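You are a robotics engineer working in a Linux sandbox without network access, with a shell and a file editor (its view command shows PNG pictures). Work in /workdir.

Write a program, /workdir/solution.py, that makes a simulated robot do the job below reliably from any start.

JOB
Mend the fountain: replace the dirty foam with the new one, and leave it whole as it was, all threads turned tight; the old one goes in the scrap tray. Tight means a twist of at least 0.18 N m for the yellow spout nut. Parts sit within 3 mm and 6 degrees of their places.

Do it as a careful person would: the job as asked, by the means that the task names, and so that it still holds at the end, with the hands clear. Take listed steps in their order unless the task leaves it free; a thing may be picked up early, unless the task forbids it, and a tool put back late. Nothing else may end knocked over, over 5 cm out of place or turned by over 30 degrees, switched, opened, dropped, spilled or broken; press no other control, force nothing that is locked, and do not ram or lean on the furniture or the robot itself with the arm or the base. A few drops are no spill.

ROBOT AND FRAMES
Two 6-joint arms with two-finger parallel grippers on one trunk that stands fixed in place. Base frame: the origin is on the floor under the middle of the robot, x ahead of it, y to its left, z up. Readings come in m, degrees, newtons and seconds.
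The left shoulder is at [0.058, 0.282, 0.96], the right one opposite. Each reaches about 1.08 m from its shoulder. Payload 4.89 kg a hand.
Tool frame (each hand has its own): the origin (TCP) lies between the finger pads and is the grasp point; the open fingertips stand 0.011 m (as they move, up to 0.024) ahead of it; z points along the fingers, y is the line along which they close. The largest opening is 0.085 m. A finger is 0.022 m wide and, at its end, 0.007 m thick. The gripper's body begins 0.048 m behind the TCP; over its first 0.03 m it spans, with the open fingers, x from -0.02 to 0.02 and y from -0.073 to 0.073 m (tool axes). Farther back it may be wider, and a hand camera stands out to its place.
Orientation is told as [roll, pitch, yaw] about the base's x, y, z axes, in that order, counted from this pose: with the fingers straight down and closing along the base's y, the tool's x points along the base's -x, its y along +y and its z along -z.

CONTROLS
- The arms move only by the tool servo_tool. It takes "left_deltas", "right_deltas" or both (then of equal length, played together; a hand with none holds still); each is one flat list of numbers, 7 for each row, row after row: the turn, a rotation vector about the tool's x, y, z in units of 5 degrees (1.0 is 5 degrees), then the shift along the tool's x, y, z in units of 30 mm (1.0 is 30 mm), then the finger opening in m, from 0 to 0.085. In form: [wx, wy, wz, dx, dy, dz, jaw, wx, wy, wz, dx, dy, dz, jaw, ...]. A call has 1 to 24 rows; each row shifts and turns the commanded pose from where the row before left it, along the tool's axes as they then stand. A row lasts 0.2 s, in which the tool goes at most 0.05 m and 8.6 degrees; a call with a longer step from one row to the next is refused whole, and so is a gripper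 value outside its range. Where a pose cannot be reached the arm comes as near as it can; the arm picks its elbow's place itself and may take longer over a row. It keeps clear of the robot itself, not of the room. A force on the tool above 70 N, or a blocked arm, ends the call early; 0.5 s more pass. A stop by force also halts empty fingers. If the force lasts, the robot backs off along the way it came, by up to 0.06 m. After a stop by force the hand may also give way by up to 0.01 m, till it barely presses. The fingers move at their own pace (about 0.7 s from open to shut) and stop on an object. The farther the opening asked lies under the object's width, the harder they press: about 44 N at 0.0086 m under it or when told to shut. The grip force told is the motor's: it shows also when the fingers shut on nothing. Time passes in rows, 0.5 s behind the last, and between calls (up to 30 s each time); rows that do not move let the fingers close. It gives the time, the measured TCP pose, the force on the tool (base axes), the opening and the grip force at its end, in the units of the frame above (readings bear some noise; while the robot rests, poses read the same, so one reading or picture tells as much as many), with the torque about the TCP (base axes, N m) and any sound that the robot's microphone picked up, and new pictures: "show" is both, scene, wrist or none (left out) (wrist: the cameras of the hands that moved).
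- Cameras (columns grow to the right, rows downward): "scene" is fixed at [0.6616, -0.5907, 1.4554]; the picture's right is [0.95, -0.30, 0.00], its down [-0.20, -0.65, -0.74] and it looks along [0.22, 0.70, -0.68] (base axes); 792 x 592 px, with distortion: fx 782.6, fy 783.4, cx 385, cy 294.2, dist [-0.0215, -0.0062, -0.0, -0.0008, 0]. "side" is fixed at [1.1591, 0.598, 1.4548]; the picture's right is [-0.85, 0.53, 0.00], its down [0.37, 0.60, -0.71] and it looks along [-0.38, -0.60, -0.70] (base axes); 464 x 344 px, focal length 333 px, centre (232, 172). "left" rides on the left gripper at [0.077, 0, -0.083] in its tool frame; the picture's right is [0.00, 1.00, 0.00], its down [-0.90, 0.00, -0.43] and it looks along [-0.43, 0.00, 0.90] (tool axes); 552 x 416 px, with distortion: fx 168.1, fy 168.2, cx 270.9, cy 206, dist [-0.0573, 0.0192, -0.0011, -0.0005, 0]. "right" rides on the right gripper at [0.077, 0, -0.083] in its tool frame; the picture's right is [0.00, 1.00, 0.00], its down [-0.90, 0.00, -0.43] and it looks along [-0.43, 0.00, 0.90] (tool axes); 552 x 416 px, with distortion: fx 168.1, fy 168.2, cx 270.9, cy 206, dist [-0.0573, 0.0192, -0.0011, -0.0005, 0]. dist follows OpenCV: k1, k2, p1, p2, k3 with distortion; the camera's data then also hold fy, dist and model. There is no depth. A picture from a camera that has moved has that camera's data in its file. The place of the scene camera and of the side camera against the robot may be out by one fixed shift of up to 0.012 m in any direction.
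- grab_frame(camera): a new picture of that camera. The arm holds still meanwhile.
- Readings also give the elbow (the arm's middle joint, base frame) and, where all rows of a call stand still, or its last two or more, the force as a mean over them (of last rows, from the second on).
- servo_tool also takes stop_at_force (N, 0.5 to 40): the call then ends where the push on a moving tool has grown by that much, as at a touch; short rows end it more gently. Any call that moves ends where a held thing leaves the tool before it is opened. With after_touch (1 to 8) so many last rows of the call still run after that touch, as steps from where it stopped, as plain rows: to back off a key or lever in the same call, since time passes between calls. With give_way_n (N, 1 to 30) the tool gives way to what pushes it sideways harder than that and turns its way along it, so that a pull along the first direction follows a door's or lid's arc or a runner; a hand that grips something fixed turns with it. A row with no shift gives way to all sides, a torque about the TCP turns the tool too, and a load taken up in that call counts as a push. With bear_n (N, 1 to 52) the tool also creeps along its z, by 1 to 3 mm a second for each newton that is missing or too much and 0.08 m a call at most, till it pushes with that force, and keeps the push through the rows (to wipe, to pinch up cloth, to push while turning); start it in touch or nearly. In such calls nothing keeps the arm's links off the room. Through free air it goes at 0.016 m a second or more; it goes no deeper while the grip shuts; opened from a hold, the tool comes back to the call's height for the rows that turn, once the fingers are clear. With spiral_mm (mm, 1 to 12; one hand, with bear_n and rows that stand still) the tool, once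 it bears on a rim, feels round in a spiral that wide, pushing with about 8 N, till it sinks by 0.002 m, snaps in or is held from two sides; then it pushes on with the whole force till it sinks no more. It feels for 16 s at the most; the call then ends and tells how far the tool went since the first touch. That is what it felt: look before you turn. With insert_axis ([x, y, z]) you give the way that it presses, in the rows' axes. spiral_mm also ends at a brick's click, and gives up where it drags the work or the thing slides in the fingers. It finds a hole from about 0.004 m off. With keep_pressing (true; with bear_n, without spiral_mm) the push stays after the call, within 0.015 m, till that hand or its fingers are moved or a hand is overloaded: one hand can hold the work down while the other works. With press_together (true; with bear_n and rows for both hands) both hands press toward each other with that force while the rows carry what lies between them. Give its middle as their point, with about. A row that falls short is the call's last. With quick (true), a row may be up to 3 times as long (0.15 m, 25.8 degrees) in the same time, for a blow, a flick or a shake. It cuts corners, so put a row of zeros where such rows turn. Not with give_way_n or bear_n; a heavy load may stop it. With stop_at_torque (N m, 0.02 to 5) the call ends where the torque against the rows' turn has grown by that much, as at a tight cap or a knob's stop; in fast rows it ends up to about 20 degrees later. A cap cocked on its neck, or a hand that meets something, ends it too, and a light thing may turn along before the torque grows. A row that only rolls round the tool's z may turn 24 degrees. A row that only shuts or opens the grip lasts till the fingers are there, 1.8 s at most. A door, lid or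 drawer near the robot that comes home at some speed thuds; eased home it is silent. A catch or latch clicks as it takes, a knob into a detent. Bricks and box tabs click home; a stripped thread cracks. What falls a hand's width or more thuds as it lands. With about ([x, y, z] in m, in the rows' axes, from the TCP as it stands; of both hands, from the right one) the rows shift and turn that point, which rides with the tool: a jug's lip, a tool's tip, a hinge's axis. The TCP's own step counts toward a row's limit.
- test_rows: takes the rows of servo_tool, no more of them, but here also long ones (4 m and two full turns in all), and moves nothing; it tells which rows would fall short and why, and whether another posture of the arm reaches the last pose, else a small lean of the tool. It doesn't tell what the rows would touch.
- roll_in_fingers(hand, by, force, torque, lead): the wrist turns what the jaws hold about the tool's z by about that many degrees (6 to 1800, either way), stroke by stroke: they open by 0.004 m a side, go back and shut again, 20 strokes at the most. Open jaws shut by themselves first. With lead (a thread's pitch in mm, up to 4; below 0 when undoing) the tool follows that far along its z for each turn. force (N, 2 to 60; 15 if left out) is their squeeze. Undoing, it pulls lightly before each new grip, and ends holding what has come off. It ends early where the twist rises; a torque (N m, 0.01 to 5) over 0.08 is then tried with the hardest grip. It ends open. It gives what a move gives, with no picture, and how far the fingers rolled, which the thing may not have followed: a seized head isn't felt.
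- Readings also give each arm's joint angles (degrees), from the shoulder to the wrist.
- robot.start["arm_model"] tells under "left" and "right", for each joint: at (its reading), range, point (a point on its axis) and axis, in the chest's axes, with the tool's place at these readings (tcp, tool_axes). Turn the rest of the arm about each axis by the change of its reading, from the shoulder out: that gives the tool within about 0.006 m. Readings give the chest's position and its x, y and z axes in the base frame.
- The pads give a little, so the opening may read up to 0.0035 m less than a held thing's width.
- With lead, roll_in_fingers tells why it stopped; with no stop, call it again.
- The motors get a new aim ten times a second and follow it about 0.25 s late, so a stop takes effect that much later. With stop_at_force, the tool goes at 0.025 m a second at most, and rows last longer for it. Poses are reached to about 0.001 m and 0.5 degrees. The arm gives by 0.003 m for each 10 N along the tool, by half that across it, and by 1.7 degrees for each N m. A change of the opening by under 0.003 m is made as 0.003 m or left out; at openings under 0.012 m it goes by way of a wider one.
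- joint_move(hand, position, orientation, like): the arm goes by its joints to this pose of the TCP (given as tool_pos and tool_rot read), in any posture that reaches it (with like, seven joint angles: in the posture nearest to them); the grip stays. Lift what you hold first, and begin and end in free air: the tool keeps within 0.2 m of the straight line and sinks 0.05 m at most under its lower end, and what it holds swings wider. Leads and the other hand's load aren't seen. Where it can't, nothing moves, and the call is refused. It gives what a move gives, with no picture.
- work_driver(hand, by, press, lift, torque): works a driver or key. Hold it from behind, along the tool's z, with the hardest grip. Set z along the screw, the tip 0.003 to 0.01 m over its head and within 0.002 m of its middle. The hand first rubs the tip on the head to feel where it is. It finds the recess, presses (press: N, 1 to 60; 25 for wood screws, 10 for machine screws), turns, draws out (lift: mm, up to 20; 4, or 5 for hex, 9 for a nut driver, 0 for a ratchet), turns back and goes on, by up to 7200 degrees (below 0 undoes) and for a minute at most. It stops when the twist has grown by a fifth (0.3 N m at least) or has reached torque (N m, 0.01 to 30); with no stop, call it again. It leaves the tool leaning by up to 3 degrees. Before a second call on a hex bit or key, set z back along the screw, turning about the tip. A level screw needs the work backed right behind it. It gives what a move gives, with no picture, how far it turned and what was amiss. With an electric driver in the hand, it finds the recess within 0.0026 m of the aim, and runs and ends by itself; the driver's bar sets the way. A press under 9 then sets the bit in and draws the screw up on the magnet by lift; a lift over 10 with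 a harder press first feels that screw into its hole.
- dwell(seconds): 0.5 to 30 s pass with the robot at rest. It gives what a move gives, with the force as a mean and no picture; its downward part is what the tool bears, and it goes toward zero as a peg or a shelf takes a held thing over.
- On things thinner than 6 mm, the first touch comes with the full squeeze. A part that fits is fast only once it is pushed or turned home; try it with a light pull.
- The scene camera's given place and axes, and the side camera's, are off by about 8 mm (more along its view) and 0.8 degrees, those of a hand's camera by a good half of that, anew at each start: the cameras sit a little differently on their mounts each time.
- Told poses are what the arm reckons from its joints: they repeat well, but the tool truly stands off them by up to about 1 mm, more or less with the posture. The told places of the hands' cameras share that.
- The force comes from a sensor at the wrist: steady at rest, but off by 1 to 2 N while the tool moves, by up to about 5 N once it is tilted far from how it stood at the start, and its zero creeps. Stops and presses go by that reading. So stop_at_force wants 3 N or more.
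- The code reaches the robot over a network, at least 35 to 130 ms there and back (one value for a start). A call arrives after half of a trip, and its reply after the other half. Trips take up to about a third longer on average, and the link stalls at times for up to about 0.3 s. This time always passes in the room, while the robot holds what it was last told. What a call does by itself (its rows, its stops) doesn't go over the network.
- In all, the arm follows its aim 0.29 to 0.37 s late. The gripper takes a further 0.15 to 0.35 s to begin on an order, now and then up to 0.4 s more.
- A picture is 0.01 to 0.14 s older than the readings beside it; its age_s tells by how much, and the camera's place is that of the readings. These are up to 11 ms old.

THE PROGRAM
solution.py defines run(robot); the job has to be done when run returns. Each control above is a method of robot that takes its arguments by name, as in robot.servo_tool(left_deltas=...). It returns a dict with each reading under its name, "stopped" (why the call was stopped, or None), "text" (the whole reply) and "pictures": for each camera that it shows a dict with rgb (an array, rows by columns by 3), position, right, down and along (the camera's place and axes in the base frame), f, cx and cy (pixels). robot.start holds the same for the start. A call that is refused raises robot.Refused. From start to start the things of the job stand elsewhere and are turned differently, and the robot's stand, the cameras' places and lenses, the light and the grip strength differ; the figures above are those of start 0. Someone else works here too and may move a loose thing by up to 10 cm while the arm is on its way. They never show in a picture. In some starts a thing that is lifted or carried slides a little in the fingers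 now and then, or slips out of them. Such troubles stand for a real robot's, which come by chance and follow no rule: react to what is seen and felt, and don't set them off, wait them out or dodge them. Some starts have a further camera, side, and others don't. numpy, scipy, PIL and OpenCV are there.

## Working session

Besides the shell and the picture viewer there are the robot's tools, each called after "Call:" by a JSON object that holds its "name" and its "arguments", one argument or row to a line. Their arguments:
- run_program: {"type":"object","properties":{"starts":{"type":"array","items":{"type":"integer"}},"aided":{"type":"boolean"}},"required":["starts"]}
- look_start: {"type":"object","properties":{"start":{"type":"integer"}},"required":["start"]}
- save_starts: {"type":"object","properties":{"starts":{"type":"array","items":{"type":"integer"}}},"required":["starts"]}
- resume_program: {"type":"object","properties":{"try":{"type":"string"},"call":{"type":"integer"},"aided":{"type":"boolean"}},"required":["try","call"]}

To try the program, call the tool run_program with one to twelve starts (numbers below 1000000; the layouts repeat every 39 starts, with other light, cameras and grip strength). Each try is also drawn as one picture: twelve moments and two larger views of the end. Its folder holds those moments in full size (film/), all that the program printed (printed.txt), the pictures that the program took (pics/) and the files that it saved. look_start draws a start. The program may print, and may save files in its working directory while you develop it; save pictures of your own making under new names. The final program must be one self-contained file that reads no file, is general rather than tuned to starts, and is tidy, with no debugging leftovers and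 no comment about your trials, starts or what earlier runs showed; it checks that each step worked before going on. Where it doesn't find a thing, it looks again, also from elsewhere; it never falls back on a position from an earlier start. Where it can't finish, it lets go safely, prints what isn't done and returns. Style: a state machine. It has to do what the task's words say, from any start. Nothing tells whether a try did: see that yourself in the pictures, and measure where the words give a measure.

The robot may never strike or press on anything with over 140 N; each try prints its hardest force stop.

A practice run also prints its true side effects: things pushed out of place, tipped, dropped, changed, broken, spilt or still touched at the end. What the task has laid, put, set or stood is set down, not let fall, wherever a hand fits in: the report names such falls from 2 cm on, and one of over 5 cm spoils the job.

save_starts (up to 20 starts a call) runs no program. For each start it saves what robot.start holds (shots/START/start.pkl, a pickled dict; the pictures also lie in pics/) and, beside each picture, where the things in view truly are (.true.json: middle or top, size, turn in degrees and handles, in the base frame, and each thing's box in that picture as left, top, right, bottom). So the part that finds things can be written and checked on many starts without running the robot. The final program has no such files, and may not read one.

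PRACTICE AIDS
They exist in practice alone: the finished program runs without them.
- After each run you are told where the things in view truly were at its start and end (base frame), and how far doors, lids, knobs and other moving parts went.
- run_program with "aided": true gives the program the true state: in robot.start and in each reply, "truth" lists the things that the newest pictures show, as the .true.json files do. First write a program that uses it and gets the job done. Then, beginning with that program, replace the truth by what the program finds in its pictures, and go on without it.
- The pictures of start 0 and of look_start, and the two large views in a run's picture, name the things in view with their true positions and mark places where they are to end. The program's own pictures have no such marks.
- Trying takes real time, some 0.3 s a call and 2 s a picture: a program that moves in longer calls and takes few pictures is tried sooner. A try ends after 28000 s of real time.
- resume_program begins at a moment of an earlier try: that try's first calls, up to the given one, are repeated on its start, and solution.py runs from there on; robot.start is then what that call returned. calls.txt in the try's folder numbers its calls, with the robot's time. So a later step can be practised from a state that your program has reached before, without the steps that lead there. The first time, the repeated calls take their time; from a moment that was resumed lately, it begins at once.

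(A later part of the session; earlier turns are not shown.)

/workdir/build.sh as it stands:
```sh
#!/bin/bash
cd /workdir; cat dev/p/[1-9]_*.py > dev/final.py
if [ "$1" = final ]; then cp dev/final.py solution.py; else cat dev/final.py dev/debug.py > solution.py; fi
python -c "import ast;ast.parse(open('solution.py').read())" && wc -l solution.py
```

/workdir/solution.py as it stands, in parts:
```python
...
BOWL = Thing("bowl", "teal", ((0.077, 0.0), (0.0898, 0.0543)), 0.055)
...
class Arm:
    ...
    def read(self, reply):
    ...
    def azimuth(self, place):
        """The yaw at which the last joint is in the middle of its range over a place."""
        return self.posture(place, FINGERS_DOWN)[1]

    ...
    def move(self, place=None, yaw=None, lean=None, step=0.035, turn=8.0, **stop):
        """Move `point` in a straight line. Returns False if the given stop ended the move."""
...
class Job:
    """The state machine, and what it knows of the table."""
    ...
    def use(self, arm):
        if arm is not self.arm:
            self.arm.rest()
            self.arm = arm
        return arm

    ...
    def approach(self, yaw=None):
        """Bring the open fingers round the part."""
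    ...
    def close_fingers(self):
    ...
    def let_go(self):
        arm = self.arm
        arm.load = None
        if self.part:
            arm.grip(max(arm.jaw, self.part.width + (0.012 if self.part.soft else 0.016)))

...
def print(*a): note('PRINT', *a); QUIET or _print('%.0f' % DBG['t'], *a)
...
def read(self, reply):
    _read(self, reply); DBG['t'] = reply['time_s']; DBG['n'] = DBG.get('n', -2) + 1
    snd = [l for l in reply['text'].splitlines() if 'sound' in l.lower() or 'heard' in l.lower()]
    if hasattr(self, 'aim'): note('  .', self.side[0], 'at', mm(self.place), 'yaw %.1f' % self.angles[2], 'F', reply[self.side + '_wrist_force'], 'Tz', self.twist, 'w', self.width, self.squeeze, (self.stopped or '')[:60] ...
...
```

```bash
cd /workdir && awk '$1>596' runs/028_start3116/trace.txt | grep Tz | cut -c1-100 | sed 's/  */ /g; s/ #[0-9]*//' | head -42 | tail -30; cat > dev/exp5.py <<'EOF'

def unscrew(self):
    arm = self.use(self.main); middle = arm.azimuth(self.places[BOWL])
    self.approach(middle - 20); slack = arm.twist; self.close_fingers()
    def sweep(name, n, by):
        T = []
        for k in range(n):
            arm.move(yaw=arm.yaw + by); a = arm.twist - slack
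            T.append(round(a, 2))
        arm.read(self.robot.dwell(seconds=2.0))
        print(name, 'yaw %.0f' % arm.yaw, T, 'rest %.2f' % (arm.twist - slack))
    sweep('closed', 2, 0); sweep('LOOSEN', 18, 2); sweep('TIGHTEN', 20, -2)
    self.let_go(); sweep('open', 2, 0); self.close_fingers(); sweep('closed', 2, 0); sweep('LOOSEN', 18, 2); self.let_go()
Job.unscrew = unscrew
EOF
./build.sh && cat dev/exp5.py >> solution.py
```

```text
 609.0 . l at [815.2, 211.7, 856.6] yaw -75.7 F [-0.2, 0.2, 0.2] Tz -0.01 w 0.0463 0.2 
 610.5 . l at [815.6, 211.6, 893.8] yaw -75.7 F [-0.1, 0.1, -0.2] Tz -0.01 w 0.0463 0.0 
 612.8 . l at [815.7, 211.5, 893.8] yaw -24.9 F [-0.5, -0.2, -0.5] Tz 0.0 w 0.0528 0.0 
 614.1 . l at [815.1, 212.6, 894.0] yaw -25.4 F [0.0, -0.1, 0.0] Tz -0.03 w 0.0524 0.0 
 615.4 . l at [815.1, 212.5, 894.0] yaw -25.4 F [0.0, -0.5, 0.2] Tz -0.02 w 0.0524 0.0 
 616.7 . l at [815.3, 211.7, 894.2] yaw -25.9 F [0.2, -0.4, 0.2] Tz -0.01 w 0.0524 0.0 
 619.0 . l at [815.2, 211.4, 857.2] yaw -25.9 F [-0.2, -0.1, 0.2] Tz 0.01 w 0.0524 0.0 
 620.5 . l at [815.4, 211.7, 857.2] yaw -25.9 F [0.3, -0.2, 0.4] Tz -0.06 w 0.0308 32.9 
 621.6 . l at [815.3, 211.7, 857.2] yaw -24.3 F [0.0, 1.4, 0.2] Tz -0.15 w 0.0308 33.0 
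 622.7 . l at [815.3, 211.7, 857.2] yaw -22.2 F [-0.2, 1.7, 0.8] Tz -0.16 w 0.0308 32.5 
 623.8 . l at [815.3, 211.7, 857.1] yaw -20.2 F [0.2, 1.6, 0.4] Tz -0.17 w 0.0308 33.3 
 624.9 . l at [815.3, 211.7, 857.1] yaw -18.2 F [0.3, -1.5, 0.4] Tz -0.21 w 0.0308 32.9 
 626.0 . l at [815.4, 211.7, 857.1] yaw -16.1 F [0.1, 0.9, 0.2] Tz -0.18 w 0.0308 32.8 
 627.1 . l at [815.3, 211.7, 857.1] yaw -14.1 F [0.2, 0.6, 0.3] Tz -0.14 w 0.0308 32.8 
 628.3 . l at [815.5, 211.7, 857.1] yaw -12.1 F [0.4, 0.3, 0.2] Tz -0.15 w 0.0308 32.9 
 629.4 . l at [815.5, 211.8, 857.2] yaw -10.1 F [0.2, 0.1, 0.0] Tz -0.11 w 0.0308 32.5 
 630.5 . l at [815.5, 211.8, 857.2] yaw -8.0 F [0.4, 0.2, 0.2] Tz -0.09 w 0.0308 32.8 
 631.6 . l at [815.5, 211.8, 857.2] yaw -6.1 F [0.2, -0.1, 0.1] Tz -0.08 w 0.0308 32.6 
 632.7 . l at [815.5, 211.8, 857.2] yaw -3.9 F [0.4, 0.2, 0.2] Tz -0.08 w 0.0308 33.1 
 633.8 . l at [815.5, 211.8, 857.2] yaw -1.9 F [0.1, 0.2, 0.3] Tz -0.05 w 0.0308 32.2 
 634.9 . l at [815.5, 211.8, 857.2] yaw 0.0 F [0.0, 0.1, 0.4] Tz -0.07 w 0.0308 33.0 
 636.0 . l at [815.5, 211.9, 857.2] yaw 2.0 F [0.2, 0.4, 0.5] Tz -0.07 w 0.0308 33.2 
 637.1 . l at [815.5, 211.9, 857.2] yaw 4.2 F [-0.1, 0.3, 0.4] Tz -0.06 w 0.0308 32.7 
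 638.2 . l at [815.5, 211.9, 857.2] yaw 6.4 F [0.1, -0.2, 0.0] Tz -0.05 w 0.0308 32.7 
 639.3 . l at [815.5, 211.9, 857.2] yaw 8.1 F [-0.3, 0.2, 0.2] Tz -0.04 w 0.0308 32.8 
 640.4 . l at [815.5, 211.9, 857.2] yaw 10.3 F [0.1, 0.4, 0.0] Tz -0.05 w 0.0308 33.1 
 641.5 . l at [815.4, 211.9, 857.2] yaw 12.4 F [0.0, -0.3, -0.1] Tz -0.01 w 0.0308 33.0 
 642.6 . l at [815.6, 212.0, 857.3] yaw 14.2 F [0.0, 0.2, 0.4] Tz -0.06 w 0.0308 32.7 
 643.8 . l at [815.6, 212.0, 857.3] yaw 16.3 F [-0.4, -0.1, 0.5] Tz -0.03 w 0.0308 32.7 
 644.9 . l at [815.6, 212.0, 857.4] yaw 18.3 F [-0.1, -0.1, 0.2] Tz -0.02 w 0.0308 33.6 
1409 solution.py
```

Call:
{"name": "run_program", "arguments": {
  "starts": [3116,4014],
  "aided": true
}}

```text
start 3116: the program ran to its end; ended at 133 s after 92 calls; force stops 0; side effects: none; picture: runs/029_start3116/film.png
truly, at the start (base frame, m): dog fountain bowl middle [0.816, 0.212, 0.806], turned -27.0 degrees; new foam middle [0.905, -0.003, 0.754], turned 90.0 degrees; white strainer cage middle [0.816, 0.212, 0.787], turned -27.0 degrees; cream drinking dish middle [0.816, 0.212, 0.842], turned -27.0 degrees; yellow spout nut middle [0.816, 0.212, 0.872], turned -27.0 degrees; dirty foam middle [0.816, 0.212, 0.784], turned -27.0 degrees; scrap tray top [0.915, -0.16, 0.744], turned -90.0 degrees
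truly, at the end (base frame, m): dog fountain bowl middle [0.816, 0.212, 0.806], turned -30.0 degrees; new foam middle [0.905, -0.003, 0.754], turned 90.0 degrees; white strainer cage middle [0.816, 0.212, 0.787], turned -30.0 degrees; black carbon cartridge middle [0.816, 0.212, 0.816], turned -30.0 degrees; cream drinking dish middle [0.816, 0.212, 0.842], turned -30.0 degrees; yellow spout nut middle [0.816, 0.212, 0.872], turned 6.0 degrees; dirty foam middle [0.816, 0.212, 0.784], turned -30.0 degrees; scrap tray top [0.915, -0.16, 0.744], turned -90.0 degrees; leaflet middle [1.171, 0.06, 0.873], turned -96.0 degrees; scrap tray middle [0.915, -0.16, 0.75], turned -90.0 degrees
48 closed yaw -26 [-0.05, -0.03] rest -0.02
71 LOOSEN yaw 10 [-0.13, -0.13, -0.12, -0.09, -0.09, -0.09, -0.07, -0.06, -0.07, -0.07, -0.02, -0.03, -0.03, -0.03, -0.05, -0.06, -0.02, -0.02] rest -0.02
96 TIGHTEN yaw -30 [0.0, 0.03, 0.02, 0.02, 0.02, 0.0, 0.01, 0.01, 0.03, 0.05, 0.04, 0.05, 0.06, 0.09, 0.11, 0.11, 0.04, 0.0, -0.06, 0.07] rest -0.03
104 open yaw -30 [0.0, 0.01] rest 0.00
110 closed yaw -30 [-0.01, -0.01] rest -0.01
132 LOOSEN yaw 6 [-0.14, -0.15, -0.13, -0.12, -0.1, -0.08, -0.1, -0.06, -0.06, -0.07, -0.05, -0.04, -0.06, -0.04, -0.03, -0.03, -0.04, -0.05] rest -0.05

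start 4014: the program ran to its end; ended at 133 s after 93 calls; force stops 0; side effects: none; picture: runs/029_start4014/film.png
truly, at the start (base frame, m): dog fountain bowl middle [0.835, 0.006, 0.806], turned -111.0 degrees; new foam middle [0.731, -0.204, 0.754], turned -87.0 degrees; white strainer cage middle [0.835, 0.006, 0.787], turned -111.0 degrees; black carbon cartridge middle [0.835, 0.006, 0.816], turned -111.0 degrees; cream drinking dish middle [0.835, 0.006, 0.842], turned -111.0 degrees; yellow spout nut middle [0.835, 0.006, 0.872], turned -111.0 degrees; dirty foam middle [0.835, 0.006, 0.784], turned -111.0 degrees; scrap tray top [0.915, -0.26, 0.744], turned -90.0 degrees
truly, at the end (base frame, m): dog fountain bowl middle [0.835, 0.006, 0.806], turned -111.0 degrees; new foam middle [0.731, -0.204, 0.754], turned -87.0 degrees; white strainer cage middle [0.835, 0.006, 0.787], turned -111.0 degrees; black carbon cartridge middle [0.835, 0.006, 0.816], turned -111.0 degrees; cream drinking dish middle [0.835, 0.006, 0.842], turned -111.0 degrees; yellow spout nut middle [0.835, 0.006, 0.872], turned -79.0 degrees; dirty foam middle [0.835, 0.006, 0.784], turned -111.0 degrees; scrap tray top [0.915, -0.26, 0.744], turned -90.0 degrees; leaflet middle [1.107, 0.117, 0.873], turned -90.0 degrees; scrap tray middle [0.915, -0.26, 0.75], turned -90.0 degrees
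49 closed yaw -39 [0.01, 0.01] rest -0.02
71 LOOSEN yaw -3 [-0.09, -0.11, -0.11, -0.1, -0.07, -0.06, -0.05, -0.05, -0.04, -0.05, -0.04, -0.05, -0.02, -0.03, -0.05, -0.02, -0.03, -0.05] rest -0.03
96 TIGHTEN yaw -43 [0.02, 0.01, 0.02, 0.02, 0.05, 0.03, 0.01, 0.04, 0.05, 0.05, 0.07, 0.07, 0.08, 0.11, 0.08, 0.13, 0.15, 0.17, 0.15, 0.21] rest 0.09
102 open yaw -43 [-0.02, -0.02] rest -0.02
109 closed yaw -43 [0.03, -0.02] rest -0.03
132 LOOSEN yaw -7 [-0.22, -0.19, -0.16, -0.13, -0.1, -0.1, -0.08, -0.05, -0.05, -0.04, -0.04, -0.04, -0.03, -0.02, -0.01, -0.01, -0.04, -0.05] rest -0.04
```

```bash
cd /workdir && ls && cat build.sh && wc -l dev/p/*.py && cat dev/p/1_head.py && cat dev/p/3_arm.py
```

```text
build.sh
dev
pics
runs
shots
solution.py
start0
tmp
#!/bin/bash
cd /workdir; cat dev/p/[1-9]_*.py > dev/final.py
if [ "$1" = final ]; then cp dev/final.py solution.py; else cat dev/final.py dev/debug.py > solution.py; fi
python -c "import ast;ast.parse(open('solution.py').read())" && wc -l solution.py
   91 dev/p/1_head.py
  357 dev/p/2_vision.py
  217 dev/p/3_arm.py
  667 dev/p/4_job.py
 1332 total
"""Replace the foam of a dog fountain.

One arm unscrews the spout nut, lifts the parts off the fountain's pipe and sets
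them on free spots of the table; then it threads them back over the new foam and
tightens the nut. The other arm helps where the first does not reach. Everything
is found with the hand cameras. `Job` is the state machine: each state is a
method that returns the next one.
"""
import copy
import itertools
import math
from dataclasses import dataclass

import cv2
import numpy as np
from scipy import ndimage, optimize
from scipy.spatial.transform import Rotation

# ------------------------------------------------------------------- the things

UP = np.array([0.0, 0.0, 1.0])
TABLE = 0.74        # height of the table's top
TABLE_EDGE = 0.62   # the table begins a little nearer than this
PIPE_TOP = 0.132    # this and the other heights count from the table
SHOULDER = 0.117    # where the pipe narrows to its threaded stud
THREAD = 0.008      # how far the nut travels on its thread
PITCH = 0.0013
TIGHT = 0.30        # N m; well over the twist asked, well under what turns the bowl
LEAN = 32.0         # degrees; keeps the palm off the pipe and the camera over it


@dataclass(frozen=True)
class Thing:
    """A thing of the job. A place is always that of the middle of its foot."""
    name: str
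    colour: str
    rims: tuple                 # (radius, height) of the circles that make its outline
    height: float
    shade: tuple = (-9.0, 9.0)  # its log brightness against the table's
    seat: float = 0.0           # height of its foot in the whole fountain
    grasp: float = 0.0          # height of the grip over its foot
    waist: float = 0.0          # the same for a grip from the side
    width: float = 0.0          # its width there
    lean: float = LEAN          # of the hand that takes it
    soft: bool = False
    corners: float = 1.0        # how far the corners of a square thing reach, in radii

    @property
    def radius(self):
        return max(self.rims)[0]


FOAM_RIMS = ((0.0219, 0.0), (0.0219, 0.028))
BOWL = Thing("bowl", "teal", ((0.077, 0.0), (0.0898, 0.0543)), 0.055)
PUMP = Thing("pump", "grey", ((0.026, 0.008), (0.026, 0.030)), 0.030)
PIPE = Thing("pipe", "grey", ((0.006, 0.030), (0.006, PIPE_TOP)), PIPE_TOP)
TRAY = Thing("scrap tray", "grey", ((0.055, 0.02),), 0.02, corners=1.38)
OLD_FOAM = Thing("dirty foam", "brown", FOAM_RIMS, 0.028,
                 seat=0.030, grasp=0.021, waist=0.014, width=0.044, soft=True)
NEW_FOAM = Thing("new foam", "blue", FOAM_RIMS, 0.028,
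                 seat=0.030, grasp=0.021, waist=0.014, width=0.044, soft=True)
CAGE = Thing("cage", "grey", ((0.0277, 0.0), (0.0277, 0.035)), 0.035, shade=(-0.15, 9.0),
             seat=0.030, grasp=0.025, waist=0.0175, width=0.055)
CARTRIDGE = Thing("cartridge", "grey", ((0.0259, 0.0), (0.0259, 0.022)), 0.022,
                  shade=(-9.0, -0.15), seat=0.065, grasp=0.021, waist=0.011, width=0.051)
DISH = Thing("dish", "grey", ((0.0579, 0.0142),), 0.030, shade=(-0.15, 9.0),
             seat=0.087, grasp=0.030, waist=0.022, width=0.030)
NUT = Thing("spout nut", "yellow", ((0.0151, 0.0), (0.0151, 0.0162), (0.0048, 0.030)), 0.030,
            seat=0.117, grasp=0.0185, waist=0.012, width=0.030, lean=0.0)
WORN = [OLD_FOAM, CAGE, CARTRIDGE, DISH, NUT]
MENDED = [NEW_FOAM, CAGE, CARTRIDGE, DISH, NUT]


class Setback(Exception):
    """A step did not work as planned; the job goes on in the state `then`, or takes stock."""

    def __init__(self, text, then=None):
        super().__init__(text)
        self.then = then


def gap(a, b):
    """Level distance between two points."""
    return math.hypot(a[0] - b[0], a[1] - b[1])


def heading(degrees):
    """Level unit vector of that azimuth."""
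    return np.array([math.cos(math.radians(degrees)), math.sin(math.radians(degrees)), 0.0])


# ------------------------------------------------------------------------- arms

FINGERS_DOWN = np.diag([-1.0, 1.0, -1.0])
CARRY = TABLE + PIPE_TOP + 0.022    # height at which a part's foot clears everything
MAX_STRETCH = 0.80                  # from the shoulder to the wrist
LEANS = (-35, 55)                   # between these the hand keeps off the table
WAIST = 0.014 * UP                  # a part's waist in a grip from the side, in the tool frame
MAX_ROLL = 162.0                    # of the last joint; a full stroke is nine flats of the nut


def tool_axes(yaw, lean):
    """A positive lean takes the wrist towards the azimuth `yaw` and the camera over the fingers."""
    return Rotation.from_euler("ZY", [yaw, lean], degrees=True).as_matrix() @ FINGERS_DOWN


def grasp_point(part):
    """The foot of a well held part, in the tool frame."""
    return tool_axes(0, part.lean).T @ (-part.grasp * UP) + 0.008 * UP


class Arm:
    """One arm. Its moves are given for `point`, a point that rides with the tool."""

    def __init__(self, robot, side):
        self.robot, self.side = robot, side
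        self.sign = 1 if side == "left" else -1
        self.base = np.add(robot.start["chest position"], [0.06, 0.42 * self.sign, 0.0])
        self.mount = np.zeros(6)
        self.point = np.zeros(3)
        self.load = None
        self.level = 0.0    # the lean at which the load is to be set down
        self.jaw = 0.085
        self.yaw = 0.0
        self.read(robot.start)
        self.sync()

    def read(self, reply):
        self.pos = np.array(reply[self.side + "_tool_pos"])
        self.angles = reply[self.side + "_tool_rot"]
        self.rot = Rotation.from_euler("xyz", self.angles, degrees=True).as_matrix() @ FINGERS_DOWN
        self.width = reply[self.side + "_width"]
        self.squeeze = reply[self.side + "_finger_force"]
        self.force = np.array(reply[self.side + "_wrist_force"])
        self.twist = reply[self.side + "_ft_torque"][2]
        self.stopped = reply["stopped"]

    def sync(self):
        """Take the measured pose for the commanded one."""
        self.aim, self.axes = self.pos.copy(), self.rot
        self.yaw += (self.angles[2] - self.yaw + 180) % 360 - 180
        self.lean = self.angles[1]

    @property
    def place(self):
        """Where `point` is."""
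        return self.pos + self.rot @ self.point

    @property
    def goal(self):
        """Where `point` was told to be."""
        return self.aim + self.axes @ self.point

    def pose(self, x, y, z, yaw, lean):
        """The TCP's pose that puts `point` at a place."""
        axes = tool_axes(yaw, lean)
        return np.array([x, y, z]) - axes @ self.point, axes

    def posture(self, pos, axes):
        """For a TCP pose: the arm's stretch, its azimuth and the wrist's joints."""
        along = axes[:, 2]
        wrist = pos - 0.242 * along
        out = wrist - self.base
        azimuth = math.degrees(math.atan2(out[1], out[0])
                               + self.sign * math.asin(0.134 / max(gap(wrist, self.base), 0.134)))
        across = heading(azimuth + 90)
        link = np.cross(along, across)
        bend = wrist - 0.1 * link / np.linalg.norm(link)
        stretch = math.hypot((bend - self.base) @ heading(azimuth), bend[2] - self.base[2])
        return stretch, azimuth, [wrist] + [bend + self.sign * d * across for d in (0, 0.065, 0.13)]

    def azimuth(self, place):
        """The yaw at which the last joint is in the middle of its range over a place."""
        return self.posture(place, FINGERS_DOWN)[1]

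    def body(self, pos, axes, opening):
        """Spheres (x, y, z, radius) that cover the hand and the wrist."""
        tip, half = fingertip(opening), opening / 2
        spheres = [(0, 0, -0.08, 0.034), (0, 0, -0.105, 0.04), (0, 0, -0.13, 0.045),
                   (0, 0, -0.18, 0.045), (0.082, 0, -0.092, 0.022), (0.05, 0, -0.1, 0.02),
                   (-0.045, 0, -0.09, 0.02), (-0.045, 0, -0.12, 0.02)]
        for s in (-1, 1):
            spheres += [(x, s * (half + 0.004), tip - 0.005, 0.007) for x in (-0.006, 0.006)]
            spheres += [(0, s * (half + 0.004), tip - 0.024, 0.012),
                        (0, s * (half + 0.018), tip - 0.045, 0.016),
                        (0, s * 0.028, -0.07, 0.022), (0, s * 0.055, -0.07, 0.022)]
        return np.array([[*(pos + axes @ sphere[:3]), sphere[3]] for sphere in spheres]
                        + [[*joint, 0.06] for joint in self.posture(pos, axes)[2]])

    def send(self, poses, **options):
        rows, aim, axes = [], self.aim, self.axes
        for pos, rot in poses:
            turn = np.degrees(Rotation.from_matrix(axes.T @ rot).as_rotvec())
            shift = np.round(axes.T @ (pos - aim), 4)   # rows count in tenths of a millimetre
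            rows += np.round([*turn / 5, *shift / 0.03, self.jaw], 6).tolist()
            aim, axes = aim + axes @ shift, rot
        self.read(self.robot.servo_tool(**{self.side + "_deltas": rows}, **options))
        self.aim, self.axes = poses[-1]

    def follow(self, end, step, turn, stop):
        """Send the rows of a straight line to `end`: x, y and z of `point`, yaw and lean."""
        start = np.array([*self.goal, self.yaw, self.lean])
        change = np.abs(end - start)
        if change[[0, 1, 4]].max() > 1e-6 or np.abs(self.point[:2]).max() > 1e-6:
            turn = min(turn, 8.0)   # only a pure roll may be quicker
        count = math.ceil(max(np.linalg.norm(change[:3]) / step, math.hypot(*change[3:]) / turn, 1))
        path = list(np.linspace(start, end, count + 1)) + ([] if stop else [end])
        if np.allclose(self.axes, tool_axes(self.yaw, self.lean)):
            del path[0]
        for first in range(0, len(path), 24):
            rows = path[first:first + 24]
            self.send([self.pose(*row) for row in rows], **stop)
            self.yaw, self.lean = rows[-1][3:]
            if self.stopped:
                return self.stopped
        return None

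    def move(self, place=None, yaw=None, lean=None, step=0.035, turn=8.0, **stop):
        """Move `point` in a straight line. Returns False if the given stop ended the move."""
        end = np.array([*(self.goal if place is None else place),
                        self.yaw if yaw is None else yaw, self.lean if lean is None else lean])
        for _ in range(6):
            why = self.follow(end, step, turn, stop)
            if not why:
                return True
            if stop and "left the tool" not in why:
                self.aim = np.array([*self.aim[:2], self.pos[2]])
                if "stop_at_torque" in stop:
                    self.yaw += (self.angles[2] - self.yaw + 180) % 360 - 180
                    self.axes = tool_axes(self.yaw, self.lean)
                return False
            self.sync()
            if "left the tool" not in why or (self.load and not self.holds(self.load)):
                break   # else the fingers still feel it, and the move goes on
        raise Setback(f"the {self.side} arm stopped: {why}")

    def go(self, place, yaw=None, lean=None):
        """Move through free air and make good what the arm is off by."""
        yaw, lean = self.yaw if yaw is None else yaw, self.lean if lean is None else lean
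        self.move(place, yaw, lean)
        askew = Rotation.from_matrix(self.rot.T @ self.axes).magnitude()
        if np.linalg.norm(self.place - place) > 0.0005 or askew > math.radians(0.4):
            self.sync()
            self.move(place, yaw, lean)
        if np.linalg.norm(self.place - place) > 0.005:
            self.sync()
            raise Setback(f"the {self.side} arm falls short")

    def rise(self):
        if self.goal[2] < CARRY - 0.002:
            self.move([*self.goal[:2], CARRY], step=0.02)

    def hover(self, place, yaw=None, lean=None):
        """Go over a place, above all that stands on the table."""
        self.rise()
        over = np.array([*place[:2], max(place[2], CARRY)])
        yaw, lean = self.yaw if yaw is None else yaw, self.lean if lean is None else lean
        way = np.linspace([*self.goal, self.yaw, self.lean], [*over, yaw, lean], 12)
        stretch = [self.posture(*self.pose(*p))[0] for p in way]
        swings = abs(yaw - self.yaw) > 200 and max(abs(self.lean), abs(lean)) > 5
        if swings or max(stretch) > max(stretch[0], stretch[-1], MAX_STRETCH):
            # A leaning wrist would swing out of reach: turn it upright, nearer to the shoulder.
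            out = self.goal - self.base
            near = self.base + out * min(1.0, 0.7 / gap(self.goal, self.base))
            self.move([*near[:2], CARRY + 0.05], lean=0.0)
            self.move(yaw=yaw)
        self.go(over, yaw, lean)

    def feel(self, height, gently=False):
        """Go straight up or down to a height. Returns False if something is in the way."""
        return self.move([*self.goal[:2], height], step=0.002 if gently else 0.005,
                         stop_at_force=3.5 if gently else 5.0)

    def ease(self, free_force):
        """Give way to a push from the side; `free_force` is what the wrist reads without one."""
        push = (self.force - free_force) * (1 - UP)
        if np.linalg.norm(push) > 1.0:
            self.move(self.goal + np.clip(0.0002 * push, -0.001, 0.001))

    def grip(self, opening):
        """Set the fingers, and wait until they are there or press on something."""
        self.jaw = opening
        for _ in range(4):
            self.send([(self.aim, self.axes)])
            if self.stopped:
                self.sync()
            elif abs(self.width - opening) < 0.0025 or self.squeeze > 15:
                break

    def holds(self, part):
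        """Whether something like that part is between the fingers."""
        if part is None:
            return False
        if part.soft and self.squeeze <= 0.4:   # foam presses so lightly that this bears a check
            self.read(self.robot.dwell(seconds=0.5))
        return self.squeeze > 0.4 if part.soft else self.width > self.jaw + 0.003

    def look(self):
        picture = self.robot.grab_frame(camera=self.side)["pictures"][self.side]
        return View(picture, self.pos, self.rot, self.width, self.mount)

    def rest(self):
        """Draw the empty hand back, out of the other's way."""
        self.rise()
        self.point = np.zeros(3)
        self.move([0.45, 0.5 * self.sign, 1.05], 0.0, 0.0)
```

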